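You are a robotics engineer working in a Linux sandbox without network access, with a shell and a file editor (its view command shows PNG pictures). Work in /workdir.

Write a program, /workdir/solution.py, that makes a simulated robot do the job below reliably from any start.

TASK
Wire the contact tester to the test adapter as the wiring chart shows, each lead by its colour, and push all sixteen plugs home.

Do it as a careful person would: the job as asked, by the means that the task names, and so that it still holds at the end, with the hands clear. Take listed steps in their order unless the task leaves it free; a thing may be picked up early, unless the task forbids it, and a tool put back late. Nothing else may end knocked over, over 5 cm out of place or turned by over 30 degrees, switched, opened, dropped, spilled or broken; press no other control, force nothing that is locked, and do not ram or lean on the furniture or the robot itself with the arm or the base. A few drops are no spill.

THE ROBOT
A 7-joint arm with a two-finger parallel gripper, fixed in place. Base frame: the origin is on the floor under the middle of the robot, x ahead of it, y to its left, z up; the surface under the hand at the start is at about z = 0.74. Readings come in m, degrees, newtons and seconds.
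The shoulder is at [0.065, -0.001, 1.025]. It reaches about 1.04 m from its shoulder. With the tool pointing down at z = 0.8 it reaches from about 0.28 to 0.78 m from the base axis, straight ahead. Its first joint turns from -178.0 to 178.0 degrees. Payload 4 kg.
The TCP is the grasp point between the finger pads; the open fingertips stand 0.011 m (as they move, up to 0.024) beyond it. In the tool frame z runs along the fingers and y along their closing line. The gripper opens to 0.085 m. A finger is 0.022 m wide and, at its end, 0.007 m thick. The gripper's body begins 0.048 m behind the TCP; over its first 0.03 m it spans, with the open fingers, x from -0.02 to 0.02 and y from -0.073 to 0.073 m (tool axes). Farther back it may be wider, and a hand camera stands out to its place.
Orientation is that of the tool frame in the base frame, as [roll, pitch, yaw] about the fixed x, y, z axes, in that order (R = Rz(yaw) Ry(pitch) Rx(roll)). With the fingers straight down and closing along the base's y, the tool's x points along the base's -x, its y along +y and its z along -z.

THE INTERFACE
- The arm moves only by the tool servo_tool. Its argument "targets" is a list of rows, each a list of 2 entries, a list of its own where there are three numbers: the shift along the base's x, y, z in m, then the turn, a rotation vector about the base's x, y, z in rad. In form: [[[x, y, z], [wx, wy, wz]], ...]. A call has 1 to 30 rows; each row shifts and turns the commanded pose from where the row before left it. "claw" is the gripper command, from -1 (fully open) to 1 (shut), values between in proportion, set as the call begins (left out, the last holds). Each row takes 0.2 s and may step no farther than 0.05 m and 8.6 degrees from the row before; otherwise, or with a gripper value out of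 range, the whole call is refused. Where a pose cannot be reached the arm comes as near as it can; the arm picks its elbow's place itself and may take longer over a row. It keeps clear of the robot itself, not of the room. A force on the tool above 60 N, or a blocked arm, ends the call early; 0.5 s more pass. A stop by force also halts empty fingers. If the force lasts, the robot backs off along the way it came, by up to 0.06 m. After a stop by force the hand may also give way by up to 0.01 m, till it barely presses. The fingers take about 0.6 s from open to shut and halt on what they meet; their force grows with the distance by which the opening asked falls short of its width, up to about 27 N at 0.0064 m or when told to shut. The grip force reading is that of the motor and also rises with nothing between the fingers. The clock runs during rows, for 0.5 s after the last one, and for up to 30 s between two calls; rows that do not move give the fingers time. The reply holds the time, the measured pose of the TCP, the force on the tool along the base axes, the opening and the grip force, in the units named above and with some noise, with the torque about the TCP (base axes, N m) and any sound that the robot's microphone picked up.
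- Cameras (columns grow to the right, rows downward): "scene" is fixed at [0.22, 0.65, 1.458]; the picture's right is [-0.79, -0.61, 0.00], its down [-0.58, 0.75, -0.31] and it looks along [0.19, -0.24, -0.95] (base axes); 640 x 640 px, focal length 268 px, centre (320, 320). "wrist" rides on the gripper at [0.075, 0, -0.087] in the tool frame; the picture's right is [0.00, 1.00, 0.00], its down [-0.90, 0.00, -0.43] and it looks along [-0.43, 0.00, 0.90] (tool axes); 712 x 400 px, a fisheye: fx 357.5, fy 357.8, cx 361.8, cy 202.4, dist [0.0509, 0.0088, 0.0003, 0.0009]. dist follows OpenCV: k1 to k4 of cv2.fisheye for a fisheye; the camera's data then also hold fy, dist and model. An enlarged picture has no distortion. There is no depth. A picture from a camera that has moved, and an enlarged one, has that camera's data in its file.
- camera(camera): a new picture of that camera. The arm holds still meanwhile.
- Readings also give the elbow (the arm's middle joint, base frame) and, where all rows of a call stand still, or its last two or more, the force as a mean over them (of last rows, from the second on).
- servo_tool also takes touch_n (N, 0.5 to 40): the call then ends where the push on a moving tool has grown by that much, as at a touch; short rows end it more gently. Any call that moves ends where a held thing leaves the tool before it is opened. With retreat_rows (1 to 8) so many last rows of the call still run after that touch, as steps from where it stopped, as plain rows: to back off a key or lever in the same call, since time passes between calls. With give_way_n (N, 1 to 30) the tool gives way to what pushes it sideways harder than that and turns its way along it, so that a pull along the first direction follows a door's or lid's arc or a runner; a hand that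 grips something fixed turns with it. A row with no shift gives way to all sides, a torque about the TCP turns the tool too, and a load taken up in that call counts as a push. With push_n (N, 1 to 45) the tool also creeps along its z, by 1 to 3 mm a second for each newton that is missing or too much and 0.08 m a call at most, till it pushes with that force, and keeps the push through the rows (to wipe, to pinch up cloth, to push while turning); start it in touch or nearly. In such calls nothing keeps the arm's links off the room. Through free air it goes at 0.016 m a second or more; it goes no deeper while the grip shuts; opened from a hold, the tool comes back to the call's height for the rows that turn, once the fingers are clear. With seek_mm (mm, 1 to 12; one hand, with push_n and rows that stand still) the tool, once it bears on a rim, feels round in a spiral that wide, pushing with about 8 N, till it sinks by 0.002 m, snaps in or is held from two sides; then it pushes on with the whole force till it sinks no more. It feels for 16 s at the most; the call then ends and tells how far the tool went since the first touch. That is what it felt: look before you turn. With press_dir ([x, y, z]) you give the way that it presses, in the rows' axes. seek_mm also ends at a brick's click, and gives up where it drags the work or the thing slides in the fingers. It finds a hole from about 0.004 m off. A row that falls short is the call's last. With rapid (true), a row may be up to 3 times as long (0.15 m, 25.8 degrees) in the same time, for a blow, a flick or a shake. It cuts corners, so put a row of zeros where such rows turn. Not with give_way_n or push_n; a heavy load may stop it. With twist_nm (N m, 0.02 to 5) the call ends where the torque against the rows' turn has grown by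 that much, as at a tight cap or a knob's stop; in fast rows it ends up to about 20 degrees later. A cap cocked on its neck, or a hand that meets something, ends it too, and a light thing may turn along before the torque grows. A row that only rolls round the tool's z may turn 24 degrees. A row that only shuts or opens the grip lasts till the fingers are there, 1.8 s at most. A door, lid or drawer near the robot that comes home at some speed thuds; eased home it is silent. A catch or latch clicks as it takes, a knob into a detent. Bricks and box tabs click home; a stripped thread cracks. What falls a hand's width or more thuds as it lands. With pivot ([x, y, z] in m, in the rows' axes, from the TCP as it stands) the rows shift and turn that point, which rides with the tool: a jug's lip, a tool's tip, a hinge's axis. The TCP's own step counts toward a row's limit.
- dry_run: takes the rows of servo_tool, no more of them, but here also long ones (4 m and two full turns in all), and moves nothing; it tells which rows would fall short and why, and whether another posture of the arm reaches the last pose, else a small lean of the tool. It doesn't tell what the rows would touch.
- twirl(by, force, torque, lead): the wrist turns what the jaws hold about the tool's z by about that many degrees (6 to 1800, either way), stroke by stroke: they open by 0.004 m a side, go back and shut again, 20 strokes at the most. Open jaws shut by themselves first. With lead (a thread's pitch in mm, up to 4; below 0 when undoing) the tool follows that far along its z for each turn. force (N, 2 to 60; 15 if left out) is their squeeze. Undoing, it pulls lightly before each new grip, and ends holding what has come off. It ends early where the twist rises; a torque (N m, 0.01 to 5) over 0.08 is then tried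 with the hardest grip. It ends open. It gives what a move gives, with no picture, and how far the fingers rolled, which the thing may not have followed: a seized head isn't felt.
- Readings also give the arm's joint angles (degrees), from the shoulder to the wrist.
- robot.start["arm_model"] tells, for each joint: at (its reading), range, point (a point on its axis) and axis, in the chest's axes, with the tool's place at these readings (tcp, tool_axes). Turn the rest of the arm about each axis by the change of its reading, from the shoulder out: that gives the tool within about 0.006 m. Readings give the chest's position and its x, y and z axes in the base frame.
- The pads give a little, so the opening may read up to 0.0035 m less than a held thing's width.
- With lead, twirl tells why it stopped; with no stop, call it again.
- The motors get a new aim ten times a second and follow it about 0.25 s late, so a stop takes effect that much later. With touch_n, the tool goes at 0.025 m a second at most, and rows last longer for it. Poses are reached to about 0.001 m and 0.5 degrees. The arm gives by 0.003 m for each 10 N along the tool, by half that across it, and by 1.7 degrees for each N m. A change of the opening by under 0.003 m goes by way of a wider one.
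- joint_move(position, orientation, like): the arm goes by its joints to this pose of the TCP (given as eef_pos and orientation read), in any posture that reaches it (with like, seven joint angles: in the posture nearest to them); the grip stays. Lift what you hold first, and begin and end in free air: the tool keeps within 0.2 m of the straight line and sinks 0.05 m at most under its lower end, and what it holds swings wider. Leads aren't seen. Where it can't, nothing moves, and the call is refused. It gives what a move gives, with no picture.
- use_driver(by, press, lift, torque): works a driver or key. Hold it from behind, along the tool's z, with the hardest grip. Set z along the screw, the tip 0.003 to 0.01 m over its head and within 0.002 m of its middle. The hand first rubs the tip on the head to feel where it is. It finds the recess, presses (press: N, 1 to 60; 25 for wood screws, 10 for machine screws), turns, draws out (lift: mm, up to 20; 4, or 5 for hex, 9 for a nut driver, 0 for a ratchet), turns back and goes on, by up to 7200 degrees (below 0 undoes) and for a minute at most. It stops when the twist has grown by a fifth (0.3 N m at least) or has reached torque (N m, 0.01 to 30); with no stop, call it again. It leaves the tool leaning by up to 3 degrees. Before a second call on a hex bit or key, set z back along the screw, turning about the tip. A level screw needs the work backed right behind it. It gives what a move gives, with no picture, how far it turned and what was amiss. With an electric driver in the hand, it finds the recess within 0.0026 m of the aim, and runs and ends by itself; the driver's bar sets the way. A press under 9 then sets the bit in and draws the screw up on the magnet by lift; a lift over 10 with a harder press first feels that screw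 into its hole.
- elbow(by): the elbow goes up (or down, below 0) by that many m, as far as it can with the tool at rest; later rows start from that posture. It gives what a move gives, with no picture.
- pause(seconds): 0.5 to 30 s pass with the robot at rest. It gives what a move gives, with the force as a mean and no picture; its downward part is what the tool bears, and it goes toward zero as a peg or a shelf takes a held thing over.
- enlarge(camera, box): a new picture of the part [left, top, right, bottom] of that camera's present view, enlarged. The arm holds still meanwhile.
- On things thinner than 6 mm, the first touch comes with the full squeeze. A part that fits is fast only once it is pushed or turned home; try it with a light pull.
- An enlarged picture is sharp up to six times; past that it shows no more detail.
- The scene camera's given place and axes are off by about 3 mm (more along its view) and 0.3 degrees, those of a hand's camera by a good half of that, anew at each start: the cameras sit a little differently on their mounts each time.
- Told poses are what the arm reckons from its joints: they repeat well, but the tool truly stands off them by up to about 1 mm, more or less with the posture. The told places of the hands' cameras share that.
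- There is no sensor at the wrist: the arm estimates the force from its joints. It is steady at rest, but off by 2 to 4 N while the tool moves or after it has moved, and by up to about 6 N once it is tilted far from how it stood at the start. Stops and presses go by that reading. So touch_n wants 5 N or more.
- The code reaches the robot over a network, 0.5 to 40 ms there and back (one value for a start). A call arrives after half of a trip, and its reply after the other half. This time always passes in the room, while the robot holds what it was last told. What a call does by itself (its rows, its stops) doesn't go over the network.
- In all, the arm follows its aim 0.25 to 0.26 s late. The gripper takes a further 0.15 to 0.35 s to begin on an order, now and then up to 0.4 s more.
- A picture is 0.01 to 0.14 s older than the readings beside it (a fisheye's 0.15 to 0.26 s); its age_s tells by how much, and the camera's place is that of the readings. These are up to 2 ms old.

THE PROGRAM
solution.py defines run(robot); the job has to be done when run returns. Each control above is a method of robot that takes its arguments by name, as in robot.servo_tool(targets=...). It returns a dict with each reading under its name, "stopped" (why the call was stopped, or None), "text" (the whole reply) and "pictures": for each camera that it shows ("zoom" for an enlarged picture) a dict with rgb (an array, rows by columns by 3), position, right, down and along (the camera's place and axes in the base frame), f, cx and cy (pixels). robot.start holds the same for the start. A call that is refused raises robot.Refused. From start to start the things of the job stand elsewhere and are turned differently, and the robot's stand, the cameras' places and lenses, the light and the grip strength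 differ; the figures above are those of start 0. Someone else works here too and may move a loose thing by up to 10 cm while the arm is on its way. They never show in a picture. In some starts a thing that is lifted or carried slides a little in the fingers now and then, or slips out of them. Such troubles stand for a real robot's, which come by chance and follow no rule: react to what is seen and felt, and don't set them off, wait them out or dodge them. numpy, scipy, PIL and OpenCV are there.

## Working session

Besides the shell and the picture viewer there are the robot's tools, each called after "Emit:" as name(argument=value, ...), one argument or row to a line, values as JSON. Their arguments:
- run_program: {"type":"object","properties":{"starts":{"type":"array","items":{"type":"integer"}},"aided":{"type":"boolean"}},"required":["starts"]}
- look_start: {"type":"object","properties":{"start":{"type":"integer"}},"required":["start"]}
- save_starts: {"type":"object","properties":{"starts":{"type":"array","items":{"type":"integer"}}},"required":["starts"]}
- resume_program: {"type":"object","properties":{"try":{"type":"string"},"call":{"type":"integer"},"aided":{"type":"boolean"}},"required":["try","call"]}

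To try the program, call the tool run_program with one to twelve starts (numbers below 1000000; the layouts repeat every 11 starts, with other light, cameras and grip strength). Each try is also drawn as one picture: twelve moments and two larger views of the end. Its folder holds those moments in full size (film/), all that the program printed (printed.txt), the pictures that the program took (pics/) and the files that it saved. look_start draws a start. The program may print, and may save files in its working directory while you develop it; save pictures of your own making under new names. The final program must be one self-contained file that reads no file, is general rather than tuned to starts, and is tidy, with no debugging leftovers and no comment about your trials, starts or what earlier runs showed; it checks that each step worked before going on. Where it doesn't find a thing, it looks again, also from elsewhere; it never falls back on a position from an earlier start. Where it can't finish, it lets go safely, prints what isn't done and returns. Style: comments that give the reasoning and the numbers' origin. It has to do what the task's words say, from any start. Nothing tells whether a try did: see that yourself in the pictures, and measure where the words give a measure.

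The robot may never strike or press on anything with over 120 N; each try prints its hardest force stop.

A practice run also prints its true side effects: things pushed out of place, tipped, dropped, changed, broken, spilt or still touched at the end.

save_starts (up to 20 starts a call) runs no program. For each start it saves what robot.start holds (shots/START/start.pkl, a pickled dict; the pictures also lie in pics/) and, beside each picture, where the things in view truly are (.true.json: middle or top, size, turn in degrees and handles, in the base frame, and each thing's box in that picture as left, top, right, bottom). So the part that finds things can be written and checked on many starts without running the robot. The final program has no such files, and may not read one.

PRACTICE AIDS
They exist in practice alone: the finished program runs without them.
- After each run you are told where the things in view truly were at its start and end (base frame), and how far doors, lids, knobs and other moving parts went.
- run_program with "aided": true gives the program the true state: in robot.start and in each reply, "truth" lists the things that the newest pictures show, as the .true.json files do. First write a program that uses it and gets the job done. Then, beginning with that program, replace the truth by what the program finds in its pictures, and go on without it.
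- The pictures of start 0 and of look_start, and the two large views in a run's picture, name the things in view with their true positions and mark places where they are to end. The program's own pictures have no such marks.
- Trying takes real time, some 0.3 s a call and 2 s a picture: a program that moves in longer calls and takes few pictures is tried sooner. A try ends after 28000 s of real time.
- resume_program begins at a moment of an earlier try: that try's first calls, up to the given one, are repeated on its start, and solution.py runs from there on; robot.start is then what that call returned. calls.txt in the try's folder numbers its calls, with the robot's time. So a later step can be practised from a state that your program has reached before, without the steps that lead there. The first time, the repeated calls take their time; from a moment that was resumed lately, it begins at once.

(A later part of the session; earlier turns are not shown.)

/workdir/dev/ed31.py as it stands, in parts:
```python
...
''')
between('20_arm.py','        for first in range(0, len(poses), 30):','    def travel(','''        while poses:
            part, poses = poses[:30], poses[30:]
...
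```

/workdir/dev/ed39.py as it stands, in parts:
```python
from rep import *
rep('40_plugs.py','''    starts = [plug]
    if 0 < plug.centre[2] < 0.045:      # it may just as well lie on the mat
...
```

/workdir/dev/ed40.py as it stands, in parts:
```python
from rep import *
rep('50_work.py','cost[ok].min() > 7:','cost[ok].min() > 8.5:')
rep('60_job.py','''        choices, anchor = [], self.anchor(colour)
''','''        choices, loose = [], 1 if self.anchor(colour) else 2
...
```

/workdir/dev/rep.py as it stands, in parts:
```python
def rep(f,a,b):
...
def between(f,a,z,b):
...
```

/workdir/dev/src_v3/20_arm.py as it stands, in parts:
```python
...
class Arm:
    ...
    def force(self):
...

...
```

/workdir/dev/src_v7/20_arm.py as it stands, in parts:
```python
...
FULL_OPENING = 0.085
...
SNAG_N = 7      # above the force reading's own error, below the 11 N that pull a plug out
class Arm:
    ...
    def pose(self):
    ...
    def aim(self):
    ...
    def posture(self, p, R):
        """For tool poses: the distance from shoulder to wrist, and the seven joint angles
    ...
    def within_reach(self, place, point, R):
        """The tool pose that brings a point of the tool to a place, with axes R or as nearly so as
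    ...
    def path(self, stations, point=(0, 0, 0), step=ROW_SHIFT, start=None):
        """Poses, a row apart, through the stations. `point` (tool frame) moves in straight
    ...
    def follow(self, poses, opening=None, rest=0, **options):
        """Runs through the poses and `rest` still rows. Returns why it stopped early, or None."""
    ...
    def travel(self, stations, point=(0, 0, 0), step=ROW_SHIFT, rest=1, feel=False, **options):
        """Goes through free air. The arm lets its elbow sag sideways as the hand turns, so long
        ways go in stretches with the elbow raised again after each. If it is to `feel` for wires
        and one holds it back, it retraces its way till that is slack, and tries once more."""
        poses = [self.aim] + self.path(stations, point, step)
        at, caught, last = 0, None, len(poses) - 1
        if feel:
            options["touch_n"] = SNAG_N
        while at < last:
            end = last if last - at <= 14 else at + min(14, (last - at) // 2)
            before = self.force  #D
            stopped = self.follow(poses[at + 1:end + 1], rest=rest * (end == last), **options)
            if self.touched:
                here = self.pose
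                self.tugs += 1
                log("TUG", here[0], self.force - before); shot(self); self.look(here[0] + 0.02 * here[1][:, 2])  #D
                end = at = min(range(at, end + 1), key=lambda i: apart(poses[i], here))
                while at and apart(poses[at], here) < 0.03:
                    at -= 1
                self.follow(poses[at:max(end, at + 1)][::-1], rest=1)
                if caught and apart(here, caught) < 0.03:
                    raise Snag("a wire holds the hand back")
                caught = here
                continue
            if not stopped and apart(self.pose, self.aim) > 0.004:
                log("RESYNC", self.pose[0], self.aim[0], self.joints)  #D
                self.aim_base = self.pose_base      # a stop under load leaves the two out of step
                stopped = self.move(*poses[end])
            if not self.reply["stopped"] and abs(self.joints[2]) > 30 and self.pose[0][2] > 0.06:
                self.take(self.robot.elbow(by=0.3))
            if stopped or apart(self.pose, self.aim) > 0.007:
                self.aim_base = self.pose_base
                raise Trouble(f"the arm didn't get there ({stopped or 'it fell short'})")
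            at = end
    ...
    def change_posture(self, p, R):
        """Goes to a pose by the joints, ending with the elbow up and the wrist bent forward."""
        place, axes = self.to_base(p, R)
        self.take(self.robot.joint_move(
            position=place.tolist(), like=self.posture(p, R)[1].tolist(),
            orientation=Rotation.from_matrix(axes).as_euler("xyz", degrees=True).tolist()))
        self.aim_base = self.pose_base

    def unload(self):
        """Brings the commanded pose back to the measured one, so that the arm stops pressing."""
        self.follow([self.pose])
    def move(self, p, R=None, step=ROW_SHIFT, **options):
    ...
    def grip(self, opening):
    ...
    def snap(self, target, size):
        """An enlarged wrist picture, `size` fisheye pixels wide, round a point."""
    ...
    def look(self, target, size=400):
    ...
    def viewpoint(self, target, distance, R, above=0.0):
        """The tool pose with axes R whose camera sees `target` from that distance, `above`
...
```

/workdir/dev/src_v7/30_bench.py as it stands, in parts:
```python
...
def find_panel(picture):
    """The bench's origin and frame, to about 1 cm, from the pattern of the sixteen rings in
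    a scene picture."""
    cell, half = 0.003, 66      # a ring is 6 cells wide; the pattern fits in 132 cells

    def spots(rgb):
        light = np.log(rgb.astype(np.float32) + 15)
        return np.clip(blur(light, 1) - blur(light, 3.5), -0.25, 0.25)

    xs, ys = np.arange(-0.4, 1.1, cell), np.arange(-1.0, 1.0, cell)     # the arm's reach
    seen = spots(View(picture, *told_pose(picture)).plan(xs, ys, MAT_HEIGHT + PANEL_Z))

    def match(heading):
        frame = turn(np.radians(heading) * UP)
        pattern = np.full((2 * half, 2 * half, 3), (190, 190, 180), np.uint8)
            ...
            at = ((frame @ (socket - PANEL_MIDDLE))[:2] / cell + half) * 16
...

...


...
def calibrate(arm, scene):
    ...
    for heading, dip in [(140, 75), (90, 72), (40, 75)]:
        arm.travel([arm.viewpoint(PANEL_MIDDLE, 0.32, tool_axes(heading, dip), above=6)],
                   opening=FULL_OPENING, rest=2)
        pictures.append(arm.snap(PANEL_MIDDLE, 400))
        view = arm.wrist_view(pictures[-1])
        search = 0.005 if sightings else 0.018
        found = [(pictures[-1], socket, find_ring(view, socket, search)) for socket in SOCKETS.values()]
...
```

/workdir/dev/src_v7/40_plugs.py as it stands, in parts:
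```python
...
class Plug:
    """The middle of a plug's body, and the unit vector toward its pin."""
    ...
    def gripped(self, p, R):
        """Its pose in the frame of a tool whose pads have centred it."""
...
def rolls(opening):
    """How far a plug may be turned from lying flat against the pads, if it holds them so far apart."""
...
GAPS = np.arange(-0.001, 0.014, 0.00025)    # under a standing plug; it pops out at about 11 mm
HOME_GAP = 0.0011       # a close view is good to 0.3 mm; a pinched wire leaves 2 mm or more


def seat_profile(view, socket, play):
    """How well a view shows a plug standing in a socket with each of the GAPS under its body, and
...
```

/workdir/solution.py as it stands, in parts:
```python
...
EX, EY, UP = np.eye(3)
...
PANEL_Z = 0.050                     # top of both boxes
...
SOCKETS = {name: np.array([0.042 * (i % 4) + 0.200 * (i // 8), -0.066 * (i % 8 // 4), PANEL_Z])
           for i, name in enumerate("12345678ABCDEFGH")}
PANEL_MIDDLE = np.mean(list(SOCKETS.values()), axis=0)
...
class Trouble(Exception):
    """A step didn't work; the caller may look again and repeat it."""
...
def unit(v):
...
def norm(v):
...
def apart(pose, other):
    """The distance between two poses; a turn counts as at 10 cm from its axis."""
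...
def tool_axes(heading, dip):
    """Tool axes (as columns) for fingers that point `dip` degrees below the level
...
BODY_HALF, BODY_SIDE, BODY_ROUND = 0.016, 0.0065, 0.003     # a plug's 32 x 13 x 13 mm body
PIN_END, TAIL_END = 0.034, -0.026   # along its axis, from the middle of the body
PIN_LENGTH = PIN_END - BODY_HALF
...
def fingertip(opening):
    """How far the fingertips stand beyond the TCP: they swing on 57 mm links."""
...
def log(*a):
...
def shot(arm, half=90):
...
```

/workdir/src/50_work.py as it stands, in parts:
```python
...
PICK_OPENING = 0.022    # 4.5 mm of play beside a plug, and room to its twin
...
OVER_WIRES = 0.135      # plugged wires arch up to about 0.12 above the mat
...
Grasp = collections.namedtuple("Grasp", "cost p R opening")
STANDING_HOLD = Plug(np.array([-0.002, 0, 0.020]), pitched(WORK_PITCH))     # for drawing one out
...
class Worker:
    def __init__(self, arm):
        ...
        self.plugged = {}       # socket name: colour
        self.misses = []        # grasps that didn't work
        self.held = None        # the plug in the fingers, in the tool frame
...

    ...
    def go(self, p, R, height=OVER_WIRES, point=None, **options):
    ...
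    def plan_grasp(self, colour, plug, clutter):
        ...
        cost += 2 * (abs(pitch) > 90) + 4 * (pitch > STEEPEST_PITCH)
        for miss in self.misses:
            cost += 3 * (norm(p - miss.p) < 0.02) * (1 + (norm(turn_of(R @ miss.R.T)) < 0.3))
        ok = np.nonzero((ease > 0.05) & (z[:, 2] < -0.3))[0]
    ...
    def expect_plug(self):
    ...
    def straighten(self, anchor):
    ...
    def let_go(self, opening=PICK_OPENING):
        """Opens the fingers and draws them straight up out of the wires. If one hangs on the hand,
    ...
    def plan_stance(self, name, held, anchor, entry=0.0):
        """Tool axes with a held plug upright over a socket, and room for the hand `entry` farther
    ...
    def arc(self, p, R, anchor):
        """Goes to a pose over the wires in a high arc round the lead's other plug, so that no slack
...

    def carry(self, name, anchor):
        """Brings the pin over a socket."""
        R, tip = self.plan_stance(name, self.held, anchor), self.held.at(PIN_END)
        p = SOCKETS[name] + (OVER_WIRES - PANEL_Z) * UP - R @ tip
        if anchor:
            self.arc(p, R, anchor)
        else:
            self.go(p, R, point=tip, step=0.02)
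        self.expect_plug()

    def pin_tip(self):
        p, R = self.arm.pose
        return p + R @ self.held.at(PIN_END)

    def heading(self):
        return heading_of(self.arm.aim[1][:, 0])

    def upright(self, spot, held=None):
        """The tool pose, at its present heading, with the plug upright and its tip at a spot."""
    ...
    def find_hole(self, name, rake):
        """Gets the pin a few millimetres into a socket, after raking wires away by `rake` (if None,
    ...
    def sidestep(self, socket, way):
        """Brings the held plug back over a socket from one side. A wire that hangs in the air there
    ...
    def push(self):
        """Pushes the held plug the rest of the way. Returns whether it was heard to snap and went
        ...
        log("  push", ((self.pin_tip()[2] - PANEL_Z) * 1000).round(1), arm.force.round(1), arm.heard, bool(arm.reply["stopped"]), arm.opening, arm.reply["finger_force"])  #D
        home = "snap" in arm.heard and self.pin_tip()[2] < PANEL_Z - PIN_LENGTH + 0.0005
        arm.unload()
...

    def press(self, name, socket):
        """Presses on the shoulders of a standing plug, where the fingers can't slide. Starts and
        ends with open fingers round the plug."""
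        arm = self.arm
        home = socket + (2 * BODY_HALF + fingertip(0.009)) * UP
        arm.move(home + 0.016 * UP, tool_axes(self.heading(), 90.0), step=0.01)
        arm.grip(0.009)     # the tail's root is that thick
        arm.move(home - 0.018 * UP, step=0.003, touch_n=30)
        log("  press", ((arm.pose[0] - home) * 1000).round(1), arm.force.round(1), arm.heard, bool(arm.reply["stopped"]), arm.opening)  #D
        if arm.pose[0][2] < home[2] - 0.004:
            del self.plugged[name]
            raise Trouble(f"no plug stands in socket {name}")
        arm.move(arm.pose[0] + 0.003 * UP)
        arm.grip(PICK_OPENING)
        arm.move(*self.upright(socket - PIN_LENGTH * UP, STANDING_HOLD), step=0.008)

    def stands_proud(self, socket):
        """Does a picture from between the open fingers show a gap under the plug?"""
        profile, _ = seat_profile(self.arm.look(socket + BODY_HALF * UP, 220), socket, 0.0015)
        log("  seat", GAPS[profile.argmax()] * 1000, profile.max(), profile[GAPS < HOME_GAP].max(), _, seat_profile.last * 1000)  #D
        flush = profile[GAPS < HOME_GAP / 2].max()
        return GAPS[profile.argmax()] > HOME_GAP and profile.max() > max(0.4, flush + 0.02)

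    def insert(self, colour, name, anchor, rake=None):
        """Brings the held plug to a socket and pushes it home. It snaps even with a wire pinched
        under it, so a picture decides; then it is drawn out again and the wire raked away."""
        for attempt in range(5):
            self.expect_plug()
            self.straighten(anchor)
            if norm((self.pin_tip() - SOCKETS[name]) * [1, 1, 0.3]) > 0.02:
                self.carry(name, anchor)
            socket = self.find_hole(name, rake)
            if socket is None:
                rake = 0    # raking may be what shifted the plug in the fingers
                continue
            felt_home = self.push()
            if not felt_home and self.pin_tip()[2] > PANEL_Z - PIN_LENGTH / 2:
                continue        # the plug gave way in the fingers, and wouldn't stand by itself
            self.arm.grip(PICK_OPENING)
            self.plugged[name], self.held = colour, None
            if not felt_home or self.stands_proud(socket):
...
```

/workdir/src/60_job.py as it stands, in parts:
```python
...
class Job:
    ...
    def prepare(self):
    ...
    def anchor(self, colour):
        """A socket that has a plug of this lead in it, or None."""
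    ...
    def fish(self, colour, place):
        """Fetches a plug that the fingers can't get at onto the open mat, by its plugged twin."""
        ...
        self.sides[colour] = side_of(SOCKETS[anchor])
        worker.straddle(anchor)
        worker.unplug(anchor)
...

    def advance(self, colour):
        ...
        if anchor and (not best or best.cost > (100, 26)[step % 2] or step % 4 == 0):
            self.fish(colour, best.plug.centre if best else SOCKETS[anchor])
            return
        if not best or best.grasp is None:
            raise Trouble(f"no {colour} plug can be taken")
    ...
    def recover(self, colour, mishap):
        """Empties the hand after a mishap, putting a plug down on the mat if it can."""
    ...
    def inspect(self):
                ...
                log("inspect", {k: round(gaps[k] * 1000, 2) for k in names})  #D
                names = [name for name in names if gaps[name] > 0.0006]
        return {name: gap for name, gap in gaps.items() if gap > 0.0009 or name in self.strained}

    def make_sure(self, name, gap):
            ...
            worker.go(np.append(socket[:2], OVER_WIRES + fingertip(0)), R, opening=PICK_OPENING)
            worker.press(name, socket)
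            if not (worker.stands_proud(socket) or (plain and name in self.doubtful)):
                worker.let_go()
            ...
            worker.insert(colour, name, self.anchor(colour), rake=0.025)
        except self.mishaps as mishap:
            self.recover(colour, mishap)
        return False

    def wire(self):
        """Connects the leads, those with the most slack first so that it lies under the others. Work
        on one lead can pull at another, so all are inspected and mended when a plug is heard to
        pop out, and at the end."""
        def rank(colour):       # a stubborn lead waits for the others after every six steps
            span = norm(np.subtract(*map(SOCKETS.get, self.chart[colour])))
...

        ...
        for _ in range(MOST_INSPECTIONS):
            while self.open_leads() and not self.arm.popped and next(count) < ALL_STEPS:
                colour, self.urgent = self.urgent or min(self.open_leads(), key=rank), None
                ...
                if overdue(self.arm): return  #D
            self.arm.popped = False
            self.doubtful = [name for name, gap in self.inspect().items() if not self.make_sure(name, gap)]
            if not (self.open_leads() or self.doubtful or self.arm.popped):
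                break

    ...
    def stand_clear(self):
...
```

```bash
cd /workdir/dev && cat > ed41.py <<'EOF'
from rep import *
# --- calibration
rep('30_bench.py','''    """The bench's origin and frame, to about 1 cm, from the pattern of the sixteen rings in
    a scene picture."""''','''    """The bench's origin and frame, from the pattern of the sixteen rings in a picture. That is
    good to 2 cm with the scene camera, and to 5 mm with the wrist camera."""''')
rep('30_bench.py','''        arm.travel([arm.viewpoint(PANEL_MIDDLE, 0.32, tool_axes(heading, dip), above=6)],
                   opening=FULL_OPENING, rest=2)
        pictures.append(arm.snap(PANEL_MIDDLE, 400))
''','''        pose = arm.viewpoint(PANEL_MIDDLE, 0.32, tool_axes(heading, dip), above=6)
        if not sightings:       # the arm may start in any posture
            with contextlib.suppress(arm.robot.Refused):
                arm.change_posture(*pose)
        arm.travel([pose], opening=FULL_OPENING, rest=2)
        pictures.append(arm.snap(PANEL_MIDDLE, 400))
        if not sightings:
            arm.origin, arm.frame = find_panel(pictures[0])
''')
rep('30_bench.py','else 0.018','else 0.014')
# --- arm
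rep('20_arm.py','''        at, caught, last = 0, None, len(poses) - 1
''','''        at, last, caught, rearranged = 0, len(poses) - 1, None, False
''')
rep('20_arm.py','''            if self.touched:
                here = self.pose
                self.tugs += 1
''','''            here = self.pose
            reached = min(range(at, end + 1), key=lambda i: apart(poses[i], here))
            if self.touched:
                self.tugs += 1
''')
rep('20_arm.py','''                end = at = min(range(at, end + 1), key=lambda i: apart(poses[i], here))
''','''                at = reached
''')
rep('20_arm.py','''self.follow(poses[at:max(end, at + 1)][::-1], rest=1)''','''self.follow(self.path(poses[at:max(reached, at + 1)][::-1], point), rest=1)''')
rep('20_arm.py','''            if not stopped and apart(self.pose, self.aim) > 0.004:
''','''            if stopped and not (self.reply["stopped"] or rearranged) and here[0][2] > 0.25:
                # A joint has wandered to its stop. This high, there is room to take another posture.
                at, rearranged = min(reached, last - 1), True
                self.change_posture(*poses[at])
                continue
            if not stopped and apart(self.pose, self.aim) > 0.004:
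''')
rep('20_arm.py','''degrees=True).tolist()))
        self.aim_base = self.pose_base
''','''degrees=True).tolist()))
        self.aim_base = self.pose_base
        log("POSTURE", self.joints, self.posture(p, R)[1].round(), apart(self.pose, (p, R)))  #D
        self.move(p, R)
''')
# --- work
rep('40_plugs.py','''HOME_GAP = 0.0011       # a close view is good to 0.3 mm; a pinched wire leaves 2 mm or more
''','''HOME_GAP, PROUD_GAP = 0.0006, 0.0014        # views are good to 0.5 mm; a pinched wire leaves 2 mm
''')
rep('50_work.py','''        self.misses = []  ''','''        self.flats = {}         # socket name: the heading of its plug's flats
        self.unsure = False     # did touch and sight disagree about a plug's seat?
        self.misses = []  ''')
rep('50_work.py','''        for miss in self.misses:
            cost += 5 *''','''        if name in self.plugged:
            cost += 4 * np.sin(2 * np.radians(heading - self.flats[name])) ** 2
        for miss in self.misses:
            cost += 5 *''')
between('50_work.py','    def carry(self, name, anchor):','    def pin_tip','''    def carry(self, name, anchor):
        """Brings the pin over a socket. A lead that spans less than half its length is lowered
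        nearer the robot first, so that its loop hangs down in front, where no plug can pinch it."""
        R, tip = self.plan_stance(name, self.held, anchor), self.held.at(PIN_END)
        p = SOCKETS[name] + (OVER_WIRES - PANEL_Z) * UP - R @ tip
        spare = 0.2 - norm(SOCKETS[name] - SOCKETS[anchor]) if anchor else 0
        if spare > 0:
            self.arc(*self.arm.within_reach(p - spare * EY, np.zeros(3), R), anchor)
            self.arm.look(SOCKETS[anchor] - 0.05 * EY); shot(self.arm)  #D
            self.arm.travel([(p, R)], tip, step=0.02, feel=True)
        elif anchor:
            self.arc(p, R, anchor)
        else:
            self.go(p, R, point=tip, step=0.02)
        self.expect_plug()

''')
rep('50_work.py','PANEL_Z - PIN_LENGTH + 0.0005','PANEL_Z - PIN_LENGTH + 0.0002')
between('50_work.py','    def press(self, name, socket):',None,'''    def press(self, name, socket):
        """Presses on the shoulders of a standing plug, where the fingers can't slide. Starts and
        ends with open fingers round the plug. Returns whether they got as low as a plug that is
        home lets them; if not, a wire may lie under the plug, or just under a fingertip."""
        arm = self.arm
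        home = socket + (2 * BODY_HALF + fingertip(0.009)) * UP
        arm.move(home + 0.016 * UP, tool_axes(self.heading(), 90.0), step=0.01)
        arm.grip(0.009)     # the tail's root is that thick
        arm.move(home - 0.017 * UP, step=0.0025, touch_n=28)
        short = arm.pose[0][2] - home[2]
        log("  press", ((arm.pose[0] - home) * 1000).round(1), arm.force.round(1), arm.heard, bool(arm.reply["stopped"]), arm.opening)  #D
        if short < -0.004:
            del self.plugged[name]
            raise Trouble(f"no plug stands in socket {name}")
        arm.move(arm.pose[0] + 0.003 * UP)
        arm.grip(PICK_OPENING)
        arm.move(*self.upright(socket - PIN_LENGTH * UP, STANDING_HOLD), step=0.008)
        return short < HOME_GAP

    def seen_home(self, socket):
        """Does a picture from between the open fingers show the plug home? None if it can't tell."""
        profile, ring = seat_profile(self.arm.look(socket + BODY_HALF * UP, 220), socket, 0.0015)
        gap = GAPS[profile.argmax()]
        log("  seat", gap * 1000, profile.max(), profile[GAPS < HOME_GAP].max(), ring, seat_profile.last * 1000)  #D
        # Wires in the line of sight and glare can fake fits of up to 0.55.
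        if gap < HOME_GAP and min(profile.max(), ring) > 0.55:
            return True
        return False if gap > PROUD_GAP and profile.max() > 0.62 else None

    def check_seat(self, name, socket, felt_home):
        """May a plug stay as it was just pushed in? It snaps even with a wire pinched under it."""
        seen = self.seen_home(socket) if felt_home else False
        if seen or self.press(name, socket):
            return True
        again = self.seen_home(socket)
        verdict = seen if again is None else again
        self.unsure |= verdict is None
        return verdict is not False

    def insert(self, colour, name, anchor, rake=None):
        """Brings the held plug to a socket and pushes it home. If it pinches a wire, it is drawn
        out again and the wire raked away."""
        for attempt in range(5):
            self.expect_plug()
            self.straighten(anchor)
            if norm((self.pin_tip() - SOCKETS[name]) * [1, 1, 0.3]) > 0.02:
                self.carry(name, anchor)
            socket = self.find_hole(name, rake)
            if socket is None:
                rake = 0    # raking may be what shifted the plug in the fingers
                continue
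            felt_home = self.push()
            if not felt_home and self.pin_tip()[2] > PANEL_Z - PIN_LENGTH / 2:
                continue        # the plug gave way in the fingers, and wouldn't stand by itself
            self.flats[name] = self.heading() + rolls(self.arm.opening)[0]
            self.arm.grip(PICK_OPENING)
            self.plugged[name], self.held = colour, None
            if self.check_seat(name, socket, felt_home) or attempt == 4:
                self.let_go()
                self.arm.look(SOCKETS[name], 300)  #D
                log("RESULT", colour, name, "home")  #D
                return
            self.unplug(name)
            self.sidestep(socket, 0.033 * EY * (-1) ** attempt)     # half way to the other row
            rake = 0.025 + 0.004 * attempt
        raise Trouble("the pin didn't find its socket")

    def straddle(self, name, anchor):
        """Gets the fingers round a standing plug. They go down shut beside it and open only there, so
        that no wire that arches over the plug gets between them. If one does, they try another side."""
        arm, entry = self.arm, 0.021    # half a finger's and half a plug's width, with some play
        for attempt in range(3):
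            R = self.plan_stance(name, STANDING_HOLD, anchor, entry)
            p = SOCKETS[name] - R @ STANDING_HOLD.at(BODY_HALF)
            beside = p + entry * unit(R[:, 0] * [1, 1, 0])
            self.go(beside + 0.08 * UP, R, opening=0)
            arm.move(beside + 0.004 * UP, step=0.008, touch_n=SNAG_N)
            arm.grip(PICK_OPENING)
            arm.move(p, step=0.005, touch_n=SNAG_N)
            log("  straddle", (arm.pose[0] - p) * 1000); arm.look(SOCKETS[name], 300)  #D
            if norm(arm.pose[0] - p) < 0.006:
                arm.grip(0)
                if arm.opening < 2 * BODY_SIDE + 0.0015 or attempt == 2:
                    return
            self.misses.append(Grasp(0, p, R, 0))
            self.let_go()
        raise Trouble(f"the fingers can't get at socket {name}")

    def unplug(self, name):
        """Draws out the standing plug that is between the fingers."""
        arm = self.arm
        arm.grip(0)
        log("  unplug", arm.opening)  #D
        self.held = Plug(SOCKETS[name] + BODY_HALF * UP, -UP).gripped(*arm.pose)
        # Should it slip from the fingers, it may well stay in the socket: an inspection will tell.
        alarms, self.unsure = (arm.popped, self.unsure), True
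        self.expect_plug()
        arm.move(arm.aim[0] + 0.03 * UP, step=0.004, touch_n=30)
        log("  unplugged", arm.heard, arm.force, arm.opening)  #D
        self.expect_plug()
        del self.plugged[name]
        (arm.popped, self.unsure), self.swivels = alarms, 0


''')
# --- job
rep('60_job.py','worker.straddle(anchor)','worker.straddle(anchor, None)')
rep('60_job.py','''            self.fish(colour, best.plug.centre if best else SOCKETS[anchor])
''','''            self.fish(colour, best.plug.centre if best else SOCKETS[anchor])
            self.steps[colour] += -step % 4
''')
rep('60_job.py','gaps[name] > 0.0006]','gaps[name] > HOME_GAP]')
between('60_job.py','''            worker.press(name, socket)
''','''        except self.mishaps as mishap:
            self.recover(colour, mishap)
        return False''','''            pressed = worker.press(name, socket)
            proud = not pressed and (worker.seen_home(socket) is False or plain and name in self.doubtful)
            worker.let_go()
            if not proud:
                return pressed or not plain
            worker.straddle(name, twin)
            worker.unplug(name)
            worker.insert(colour, name, self.anchor(colour), rake=0.025)
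''')
rep('60_job.py','''        on one lead can pull at another, so all are inspected and mended when a plug is heard to
        pop out, and at the end."""
''','''        on one lead can pull at another, so all are inspected and mended at the end, and as soon as
        there is cause, while few wires are in the way."""
        def cause():
            return self.arm.popped or self.worker.unsure

''')
rep('60_job.py','and not self.arm.popped and next','and not cause() and next')
rep('60_job.py','            self.arm.popped = False\n','            self.arm.popped = self.worker.unsure = False\n')
rep('60_job.py','self.doubtful or self.arm.popped)','self.doubtful or cause())')
EOF
python3 ed41.py && cat e15.py && cat > e16.py <<'EOF'


def run(robot):
    job = Job(robot)
    job.prepare()
    for c in job.chart:
        if c not in ("purple", "yellow"): job.steps[c] = 99
    job.wire()
    job.stand_clear()
    print(job.worker.plugged)
EOF
cd .. && dev/mk.sh dev/e16.py; grep -n "HOME_GAP\|stands_proud" solution.py | cut -c1-120
```

```text
def run(robot):
    job = Job(robot); job.find_bench(); w, arm = job.worker, job.arm
    job.chart = dict(zip(PAINTS, zip("12345678", "CFAHBGDE")))
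    job.sides = {c: SIDES[int(c in ("red", "yellow", "black", "purple"))] for c in PAINTS}
    want = ("purple", "yellow") if arm.shoulder[0] < 0.1 else ("blue", "white")
    for _ in range(10):
        todo = [c for c in want if c in job.open_leads()]
        if not todo or arm.reply["time_s"] > 800: break
        colour, job.urgent = job.urgent or todo[0], None
        try: job.advance(colour)
        except job.mishaps as m: job.recover(colour, m)
    job.survey(job.sides[want[0]]); job.stand_clear()
1185:HOME_GAP, PROUD_GAP = 0.0006, 0.0014        # views are good to 0.5 mm; a pinched wire leaves 2 mm
1882:        return short < HOME_GAP
1888:        log("  seat", gap * 1000, profile.max(), profile[GAPS < HOME_GAP].max(), ring, seat_profile.last * 1000)  #
1890:        if gap < HOME_GAP and min(profile.max(), ring) > 0.55:
2166:                names = [name for name in names if gaps[name] > HOME_GAP]
```

Emit:
run_program(
  starts=[57,61,128,125,75,93,58,62,72,51],
  aided=true,
)

```text
start 57: the program ran to its end; ended at 520 s after 241 calls; force stops 0; side effects: none; picture: runs/035_start57/film.png
truly, at the start (base frame, m): red test lead middle [0.674, 0.025, 0.743]; red test plug middle [0.57, 0.093, 0.746], turned 141.0 degrees; red test plug middle [0.597, 0.122, 0.746], turned 133.0 degrees; blue test lead middle [0.217, 0.637, 0.743]; blue test plug middle [0.267, 0.524, 0.746], turned 125.0 degrees; blue test plug middle [0.301, 0.546, 0.746], turned 122.0 degrees; yellow test lead middle [0.842, 0.17, 0.743]; yellow test plug middle [0.74, 0.241, 0.746], turned 148.0 degrees; green test lead middle [0.06, 0.534, 0.743]; green test plug middle [0.124, 0.427, 0.746], turned 136.0 degrees; green test plug middle [0.155, 0.453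, 0.746], turned 126.0 degrees; white test lead middle [0.276, 0.714, 0.743]; white test plug middle [0.335, 0.605, 0.746], turned 134.0 degrees; white test plug middle [0.367, 0.63, 0.746], turned 124.0 degrees; black test lead middle [0.594, -0.035, 0.743]; black test plug middle [0.491, 0.033, 0.746], turned 143.0 degrees
truly, at the end (base frame, m): red test lead middle [0.674, 0.025, 0.743]; red test plug middle [0.57, 0.093, 0.746], turned 141.0 degrees; red test plug middle [0.597, 0.122, 0.746], turned 112.0 degrees; blue test lead middle [0.217, 0.637, 0.743]; blue test plug middle [0.267, 0.524, 0.746], turned 125.0 degrees; blue test plug middle [0.301, 0.546, 0.746], turned 122.0 degrees; yellow test lead middle [0.388, 0.282, 0.83]; yellow test plug middle [0.464, 0.292, 0.802], turned -46.0 degrees; yellow test plug middle [0.382, 0.374, 0.802], turned -45.0 degrees; green test lead middle [0.06, 0.534, 0.743]; green test plug middle [0.124, 0.427, 0.746], turned 136.0 degrees; green test plug middle [0.155, 0.453, 0.746], turned 126.0 degrees; white test lead middle [0.276, 0.714, 0.743]; white test plug middle [0.335, 0.605, 0.746], turned 134.0 degrees; white test plug middle [0.367, 0.63, 0.746], turned 124.0 degrees; black test lead middle [0.594, -0.035, 0.743]
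{'E': 'purple', '8': 'purple', 'A': 'yellow', '3': 'yellow'}

start 61: the program ran to its end; ended at 676 s after 299 calls; force stops 0; side effects: none; picture: runs/035_start61/film.png
truly, at the start (base frame, m): red test lead middle [0.88, 0.028, 0.744]; red test plug middle [0.76, 0.057, 0.746], turned 83.0 degrees; red test plug middle [0.774, 0.092, 0.746], turned 89.0 degrees; blue test lead middle [0.352, 0.604, 0.743]; blue test plug middle [0.419, 0.499, 0.746], turned 129.0 degrees; blue test plug middle [0.449, 0.526, 0.746], turned 128.0 degrees; yellow test lead middle [0.935, 0.117, 0.743]; yellow test plug middle [0.854, 0.207, 0.746], turned -140.0 degrees; yellow test plug middle [0.885, 0.233, 0.746], turned 158.0 degrees; green test lead middle [0.2, 0.456, 0.742]; green test plug middle [0.302, 0.386, 0.746], turned -147.0 degrees; green test plug middle [0.319, 0.423, 0.746], turned -155.0 degrees; white test lead middle [0.344, 0.688, 0.743]; white test plug middle [0.436, 0.604, 0.746], turned 145.0 degrees; white test plug middle [0.457, 0.638, 0.746], turned 147.0 degrees; black test lead middle [0.77, -0.071, 0.743]
truly, at the end (base frame, m): red test lead middle [0.88, 0.022, 0.743]; red test plug middle [0.76, 0.057, 0.746], turned 166.0 degrees; red test plug middle [0.778, 0.09, 0.746], turned 160.0 degrees; blue test lead middle [0.352, 0.604, 0.743]; blue test plug middle [0.419, 0.499, 0.746], turned 129.0 degrees; blue test plug middle [0.449, 0.526, 0.746], turned 128.0 degrees; yellow test lead middle [0.52, 0.287, 0.847]; yellow test plug middle [0.606, 0.292, 0.802], turned -141.0 degrees; yellow test plug middle [0.524, 0.374, 0.802], turned -45.0 degrees; green test lead middle [0.2, 0.456, 0.742];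 green test plug middle [0.302, 0.386, 0.746], turned -147.0 degrees; green test plug middle [0.319, 0.423, 0.746], turned -155.0 degrees; white test lead middle [0.344, 0.688, 0.743]; white test plug middle [0.436, 0.604, 0.746], turned 145.0 degrees; white test plug middle [0.457, 0.638, 0.746], turned 147.0 degrees; black test lead middle [0.77, -0.071, 0.743]
{'E': 'purple', '8': 'purple', 'A': 'yellow', '3': 'yellow'}

start 128: the program ran to its end; ended at 489 s after 223 calls; force stops 0; side effects: none; picture: runs/035_start128/film.png
truly, at the start (base frame, m): red test lead middle [0.697, -0.047, 0.743]; red test plug middle [0.588, 0.011, 0.746], turned 143.0 degrees; red test plug middle [0.611, 0.044, 0.746], turned 129.0 degrees; blue test lead middle [0.218, 0.55, 0.743]; blue test plug middle [0.27, 0.437, 0.746], turned 126.0 degrees; blue test plug middle [0.303, 0.46, 0.746], turned 123.0 degrees; yellow test lead middle [0.771, 0.026, 0.743]; yellow test plug middle [0.7, 0.126, 0.746], turned 119.0 degrees; yellow test plug middle [0.732, 0.144, 0.746], turned 114.0 degrees; green test lead middle [0.096, 0.421, 0.743]; green test plug middle [0.165, 0.318, 0.746], turned 139.0 degrees; green test plug middle [0.194, 0.345, 0.746], turned 129.0 degrees; white test lead middle [0.243, 0.627, 0.743]; white test plug middle [0.319, 0.529, 0.746], turned 143.0 degrees; white test plug middle [0.346, 0.559, 0.746], turned 133.0 degrees; black test lead middle [0.607, -0.1, 0.743]
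truly, at the end (base frame, m): red test lead middle [0.697, -0.047, 0.743]; red test plug middle [0.588, 0.011, 0.746], turned 144.0 degrees; red test plug middle [0.611, 0.044, 0.746], turned 129.0 degrees; blue test lead middle [0.218, 0.55, 0.743]; blue test plug middle [0.27, 0.437, 0.746], turned 126.0 degrees; blue test plug middle [0.303, 0.46, 0.746], turned 123.0 degrees; yellow test lead middle [0.391, 0.205, 0.836]; yellow test plug middle [0.464, 0.221, 0.802], turned -50.0 degrees; yellow test plug middle [0.382, 0.304, 0.802], turned -45.0 degrees; green test lead middle [0.096, 0.421, 0.743]; green test plug middle [0.165, 0.318, 0.746], turned 139.0 degrees; green test plug middle [0.194, 0.345, 0.746], turned 129.0 degrees; white test lead middle [0.243, 0.627, 0.743]; white test plug middle [0.319, 0.529, 0.746], turned 143.0 degrees; white test plug middle [0.346, 0.559, 0.746], turned 133.0 degrees; black test lead middle [0.607, -0.1, 0.743]
{'E': 'purple', '8': 'purple', 'A': 'yellow', '3': 'yellow'}

start 125: the program ran to its end; ended at 821 s after 345 calls; force stops 0; side effects: none; picture: runs/035_start125/film.png
truly, at the start (base frame, m): red test lead middle [0.772, 0.053, 0.744]; red test plug middle [0.659, 0.092, 0.746], turned 148.0 degrees; red test plug middle [0.672, 0.131, 0.746], turned 163.0 degrees; blue test lead middle [0.243, 0.679, 0.743]; blue test plug middle [0.293, 0.566, 0.746], turned 124.0 degrees; blue test plug middle [0.326, 0.588, 0.746], turned 122.0 degrees; yellow test lead middle [0.819, 0.161, 0.743]; yellow test plug middle [0.734, 0.251, 0.746], turned 135.0 degrees; yellow test plug middle [0.767, 0.273, 0.746], turned 123.0 degrees; green test lead middle [0.114, 0.592, 0.743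]; green test plug middle [0.149, 0.473, 0.746], turned 122.0 degrees; green test plug middle [0.185, 0.49, 0.746], turned 112.0 degrees; white test lead middle [0.3, 0.762, 0.743]; white test plug middle [0.356, 0.652, 0.746], turned 132.0 degrees; white test plug middle [0.388, 0.675, 0.746], turned 122.0 degrees; black test lead middle [0.638, -0.025, 0.743]
truly, at the end (base frame, m): red test lead middle [0.776, 0.098, 0.743]; red test plug middle [0.651, 0.088, 0.746], turned 168.0 degrees; red test plug middle [0.666, 0.165, 0.746], turned 139.0 degrees; blue test lead middle [0.243, 0.679, 0.743]; blue test plug middle [0.293, 0.566, 0.746], turned 124.0 degrees; blue test plug middle [0.326, 0.588, 0.746], turned 122.0 degrees; yellow test lead middle [0.422, 0.313, 0.852]; yellow test plug middle [0.5, 0.327, 0.802], turned -46.0 degrees; yellow test plug middle [0.418, 0.41, 0.802], turned -45.0 degrees; green test lead middle [0.114, 0.592, 0.743]; green test plug middle [0.149, 0.473, 0.746], turned 122.0 degrees; green test plug middle [0.185, 0.49, 0.746], turned 112.0 degrees; white test lead middle [0.3, 0.762, 0.743]; white test plug middle [0.356, 0.652, 0.746], turned 132.0 degrees; white test plug middle [0.388, 0.675, 0.746], turned 122.0 degrees; black test lead middle [0.638, -0.025, 0.743]
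{'E': 'purple', '8': 'purple', 'A': 'yellow', '3': 'yellow'}

start 75: the program ran to its end; ended at 482 s after 215 calls; force stops 0; side effects: none; picture: runs/035_start75/film.png
truly, at the start (base frame, m): red test lead middle [0.667, -0.017, 0.743]; red test plug middle [0.562, 0.05, 0.746], turned 142.0 degrees; red test plug middle [0.589, 0.079, 0.746], turned 133.0 degrees; blue test lead middle [0.157, 0.568, 0.743]; blue test plug middle [0.239, 0.475, 0.746], turned 142.0 degrees; blue test plug middle [0.264, 0.506, 0.746], turned 140.0 degrees; yellow test lead middle [0.772, 0.101, 0.743]; yellow test plug middle [0.685, 0.19, 0.746], turned 137.0 degrees; yellow test plug middle [0.718, 0.213, 0.746], turned 123.0 degrees; green test lead middle [0.012, 0.478, 0.743]; green test plug middle [0.081, 0.374, 0.746], turned 139.0 degrees; green test plug middle [0.11, 0.402, 0.746], turned 129.0 degrees; white test lead middle [0.206, 0.653, 0.743]; white test plug middle [0.286, 0.557, 0.746], turned 145.0 degrees; white test plug middle [0.312, 0.588, 0.746], turned 135.0 degrees; black test lead middle [0.544, -0.091, 0.743]
truly, at the end (base frame, m): red test lead middle [0.667, -0.017, 0.743]; red test plug middle [0.562, 0.05, 0.746], turned 142.0 degrees; red test plug middle [0.589, 0.079, 0.746], turned 133.0 degrees; blue test lead middle [0.157, 0.568, 0.743]; blue test plug middle [0.239, 0.475, 0.746], turned 142.0 degrees; blue test plug middle [0.264, 0.506, 0.746], turned 140.0 degrees; yellow test lead middle [0.355, 0.241, 0.862]; yellow test plug middle [0.429, 0.257, 0.802], turned -46.0 degrees; yellow test plug middle [0.347, 0.339, 0.802], turned -46.0 degrees; green test lead middle [0.012, 0.478, 0.743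]; green test plug middle [0.081, 0.374, 0.746], turned 139.0 degrees; green test plug middle [0.11, 0.402, 0.746], turned 129.0 degrees; white test lead middle [0.206, 0.653, 0.743]; white test plug middle [0.286, 0.557, 0.746], turned 145.0 degrees; white test plug middle [0.312, 0.588, 0.746], turned 135.0 degrees; black test lead middle [0.544, -0.091, 0.743]
{'E': 'purple', '8': 'purple', 'A': 'yellow', '3': 'yellow'}

start 93: the program ran to its end; ended at 585 s after 253 calls; force stops 0; side effects: none; picture: runs/035_start93/film.png
truly, at the start (base frame, m): red test lead middle [0.772, 0.045, 0.743]; red test plug middle [0.685, 0.132, 0.746], turned -167.0 degrees; red test plug middle [0.715, 0.156, 0.746], turned -171.0 degrees; blue test lead middle [0.258, 0.66, 0.743]; blue test plug middle [0.344, 0.572, 0.746], turned 145.0 degrees; blue test plug middle [0.368, 0.604, 0.746], turned 143.0 degrees; yellow test lead middle [0.965, 0.219, 0.743]; yellow test plug middle [0.864, 0.29, 0.746], turned 147.0 degrees; yellow test plug middle [0.892, 0.319, 0.746], turned 133.0 degrees; green test lead middle [0.163, 0.491, 0.742]; green test plug middle [0.265, 0.421, 0.746], turned -136.0 degrees; green test plug middle [0.282, 0.457, 0.746], turned -149.0 degrees; white test lead middle [0.362, 0.731, 0.743]; white test plug middle [0.457, 0.651, 0.746], turned 156.0 degrees; white test plug middle [0.477, 0.686, 0.746], turned 146.0 degrees; black test lead middle [0.736, 0.006, 0.743]
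truly, at the end (base frame, m): red test lead middle [0.772, 0.045, 0.743]; red test plug middle [0.685, 0.132, 0.746], turned -173.0 degrees; red test plug middle [0.715, 0.156, 0.746], turned -172.0 degrees; blue test lead middle [0.258, 0.66, 0.743]; blue test plug middle [0.344, 0.572, 0.746], turned 145.0 degrees; blue test plug middle [0.368, 0.604, 0.746], turned 143.0 degrees; yellow test lead middle [0.486, 0.316, 0.844]; yellow test plug middle [0.571, 0.328, 0.802], turned -56.0 degrees; yellow test plug middle [0.488, 0.41, 0.802], turned -45.0 degrees; green test lead middle [0.163, 0.491, 0.742]; green test plug middle [0.265, 0.421, 0.746], turned -136.0 degrees; green test plug middle [0.282, 0.457, 0.746], turned -149.0 degrees; white test lead middle [0.362, 0.731, 0.743]; white test plug middle [0.457, 0.651, 0.746], turned 156.0 degrees; white test plug middle [0.477, 0.686, 0.746], turned 146.0 degrees; black test lead middle [0.736, 0.006, 0.743]
{'E': 'purple', '8': 'purple', 'A': 'yellow', '3': 'yellow'}

start 58: the program ran to its end; ended at 476 s after 214 calls; force stops 0; side effects: none; picture: runs/035_start58/film.png
truly, at the start (base frame, m): red test lead middle [0.602, 0.007, 0.743]; red test plug middle [0.513, 0.096, 0.746], turned 133.0 degrees; red test plug middle [0.548, 0.116, 0.746], turned 122.0 degrees; blue test lead middle [0.123, 0.595, 0.743]; blue test plug middle [0.208, 0.505, 0.746], turned 144.0 degrees; blue test plug middle [0.232, 0.537, 0.746], turned 142.0 degrees; yellow test lead middle [0.708, 0.103, 0.743]; yellow test plug middle [0.635, 0.203, 0.746], turned 127.0 degrees; yellow test plug middle [0.671, 0.221, 0.746], turned 116.0 degrees; green test lead middle [0.02, 0.488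, 0.743]; green test plug middle [0.103, 0.396, 0.746], turned 147.0 degrees; green test plug middle [0.128, 0.427, 0.746], turned 137.0 degrees; white test lead middle [0.148, 0.664, 0.743]; white test plug middle [0.257, 0.606, 0.746], turned 167.0 degrees; white test plug middle [0.27, 0.643, 0.746], turned 157.0 degrees; black test lead middle [0.527, -0.031, 0.743]
truly, at the end (base frame, m): red test lead middle [0.602, 0.007, 0.743]; red test plug middle [0.513, 0.096, 0.746], turned 133.0 degrees; red test plug middle [0.549, 0.116, 0.746], turned 118.0 degrees; blue test lead middle [0.123, 0.595, 0.743]; blue test plug middle [0.208, 0.505, 0.746], turned 144.0 degrees; blue test plug middle [0.232, 0.537, 0.746], turned 142.0 degrees; yellow test lead middle [0.315, 0.279, 0.848]; yellow test plug middle [0.394, 0.292, 0.802], turned -50.0 degrees; yellow test plug middle [0.312, 0.374, 0.802], turned -45.0 degrees; green test lead middle [0.02, 0.488, 0.743]; green test plug middle [0.103, 0.396, 0.746], turned 147.0 degrees; green test plug middle [0.128, 0.427, 0.746], turned 137.0 degrees; white test lead middle [0.148, 0.664, 0.743]; white test plug middle [0.257, 0.606, 0.746], turned 167.0 degrees; white test plug middle [0.27, 0.643, 0.746], turned 157.0 degrees; black test lead middle [0.527, -0.031, 0.743]
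{'E': 'purple', '8': 'purple', 'A': 'yellow', '3': 'yellow'}

start 62: the program ran to its end; ended at 486 s after 222 calls; force stops 0; side effects: none; picture: runs/035_start62/film.png
truly, at the start (base frame, m): red test lead middle [0.697, -0.047, 0.743]; red test plug middle [0.588, 0.011, 0.746], turned 143.0 degrees; red test plug middle [0.611, 0.044, 0.746], turned 129.0 degrees; blue test lead middle [0.218, 0.55, 0.743]; blue test plug middle [0.27, 0.437, 0.746], turned 126.0 degrees; blue test plug middle [0.303, 0.46, 0.746], turned 123.0 degrees; yellow test lead middle [0.771, 0.026, 0.743]; yellow test plug middle [0.7, 0.126, 0.746], turned 119.0 degrees; yellow test plug middle [0.732, 0.144, 0.746], turned 114.0 degrees; green test lead middle [0.096, 0.421, 0.743]; green test plug middle [0.165, 0.318, 0.746], turned 139.0 degrees; green test plug middle [0.194, 0.345, 0.746], turned 129.0 degrees; white test lead middle [0.243, 0.627, 0.743]; white test plug middle [0.319, 0.529, 0.746], turned 143.0 degrees; white test plug middle [0.346, 0.559, 0.746], turned 133.0 degrees; black test lead middle [0.607, -0.1, 0.743]
truly, at the end (base frame, m): red test lead middle [0.697, -0.047, 0.743]; red test plug middle [0.588, 0.011, 0.746], turned 137.0 degrees; red test plug middle [0.611, 0.044, 0.746], turned 127.0 degrees; blue test lead middle [0.218, 0.55, 0.743]; blue test plug middle [0.27, 0.437, 0.746], turned 126.0 degrees; blue test plug middle [0.303, 0.46, 0.746], turned 123.0 degrees; yellow test lead middle [0.391, 0.204, 0.837]; yellow test plug middle [0.464, 0.221, 0.802], turned -50.0 degrees; yellow test plug middle [0.382, 0.304, 0.802], turned -45.0 degrees; green test lead middle [0.096, 0.421, 0.743];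 green test plug middle [0.165, 0.318, 0.746], turned 139.0 degrees; green test plug middle [0.194, 0.345, 0.746], turned 129.0 degrees; white test lead middle [0.243, 0.627, 0.743]; white test plug middle [0.319, 0.529, 0.746], turned 143.0 degrees; white test plug middle [0.346, 0.559, 0.746], turned 133.0 degrees; black test lead middle [0.607, -0.1, 0.743]
{'E': 'purple', '8': 'purple', 'A': 'yellow', '3': 'yellow'}

start 72: the program ran to its end; ended at 911 s after 381 calls; force stops 0; side effects: none; picture: runs/035_start72/film.png
truly, at the start (base frame, m): red test lead middle [0.88, 0.028, 0.744]; red test plug middle [0.76, 0.057, 0.746], turned 83.0 degrees; red test plug middle [0.774, 0.092, 0.746], turned 89.0 degrees; blue test lead middle [0.352, 0.604, 0.743]; blue test plug middle [0.419, 0.499, 0.746], turned 129.0 degrees; blue test plug middle [0.449, 0.526, 0.746], turned 128.0 degrees; yellow test lead middle [0.935, 0.117, 0.743]; yellow test plug middle [0.854, 0.207, 0.746], turned -140.0 degrees; yellow test plug middle [0.885, 0.233, 0.746], turned 158.0 degrees; green test lead middle [0.2, 0.456, 0.742]; green test plug middle [0.302, 0.386, 0.746], turned -147.0 degrees; green test plug middle [0.319, 0.423, 0.746], turned -155.0 degrees; white test lead middle [0.344, 0.688, 0.743]; white test plug middle [0.436, 0.604, 0.746], turned 145.0 degrees; white test plug middle [0.457, 0.638, 0.746], turned 147.0 degrees; black test lead middle [0.77, -0.071, 0.743]
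truly, at the end (base frame, m): red test lead middle [0.876, 0.018, 0.743]; red test plug middle [0.761, 0.058, 0.746], turned 158.0 degrees; red test plug middle [0.766, 0.073, 0.746], turned 168.0 degrees; blue test lead middle [0.352, 0.604, 0.743]; blue test plug middle [0.419, 0.499, 0.746], turned 129.0 degrees; blue test plug middle [0.449, 0.526, 0.746], turned 128.0 degrees; yellow test lead middle [0.518, 0.307, 0.827]; yellow test plug middle [0.524, 0.374, 0.802], turned 134.0 degrees; yellow test plug middle [0.606, 0.292, 0.802], turned -50.0 degrees; green test lead middle [0.2, 0.456, 0.742]; green test plug middle [0.302, 0.386, 0.746], turned -147.0 degrees; green test plug middle [0.319, 0.423, 0.746], turned -155.0 degrees; white test lead middle [0.344, 0.688, 0.743]; white test plug middle [0.436, 0.604, 0.746], turned 145.0 degrees; white test plug middle [0.457, 0.638, 0.746], turned 147.0 degrees; black test lead middle [0.77, -0.071, 0.743]
{'E': 'purple', '8': 'purple', 'A': 'yellow', '3': 'yellow'}

start 51: the program ran to its end; ended at 501 s after 224 calls; force stops 0; side effects: none; picture: runs/035_start51/film.png
truly, at the start (base frame, m): red test lead middle [0.697, -0.047, 0.743]; red test plug middle [0.588, 0.011, 0.746], turned 143.0 degrees; red test plug middle [0.611, 0.044, 0.746], turned 129.0 degrees; blue test lead middle [0.218, 0.55, 0.743]; blue test plug middle [0.27, 0.437, 0.746], turned 126.0 degrees; blue test plug middle [0.303, 0.46, 0.746], turned 123.0 degrees; yellow test lead middle [0.771, 0.026, 0.743]; yellow test plug middle [0.7, 0.126, 0.746], turned 119.0 degrees; yellow test plug middle [0.732, 0.144, 0.746], turned 114.0 degrees; green test lead middle [0.096, 0.421, 0.743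]; green test plug middle [0.165, 0.318, 0.746], turned 139.0 degrees; green test plug middle [0.194, 0.345, 0.746], turned 129.0 degrees; white test lead middle [0.243, 0.627, 0.743]; white test plug middle [0.319, 0.529, 0.746], turned 143.0 degrees; white test plug middle [0.346, 0.559, 0.746], turned 133.0 degrees; black test lead middle [0.607, -0.1, 0.743]
truly, at the end (base frame, m): red test lead middle [0.697, -0.047, 0.743]; red test plug middle [0.588, 0.011, 0.746], turned 135.0 degrees; red test plug middle [0.611, 0.044, 0.746], turned 126.0 degrees; blue test lead middle [0.218, 0.55, 0.743]; blue test plug middle [0.27, 0.437, 0.746], turned 126.0 degrees; blue test plug middle [0.303, 0.46, 0.746], turned 123.0 degrees; yellow test lead middle [0.391, 0.204, 0.836]; yellow test plug middle [0.464, 0.221, 0.802], turned -55.0 degrees; yellow test plug middle [0.382, 0.304, 0.802], turned -44.0 degrees; green test lead middle [0.096, 0.421, 0.743]; green test plug middle [0.165, 0.318, 0.746], turned 139.0 degrees; green test plug middle [0.194, 0.345, 0.746], turned 129.0 degrees; white test lead middle [0.243, 0.627, 0.743]; white test plug middle [0.319, 0.529, 0.746], turned 143.0 degrees; white test plug middle [0.346, 0.559, 0.746], turned 133.0 degrees; black test lead middle [0.607, -0.1, 0.743]
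{'E': 'purple', '8': 'purple', 'A': 'yellow', '3': 'yellow'}
```

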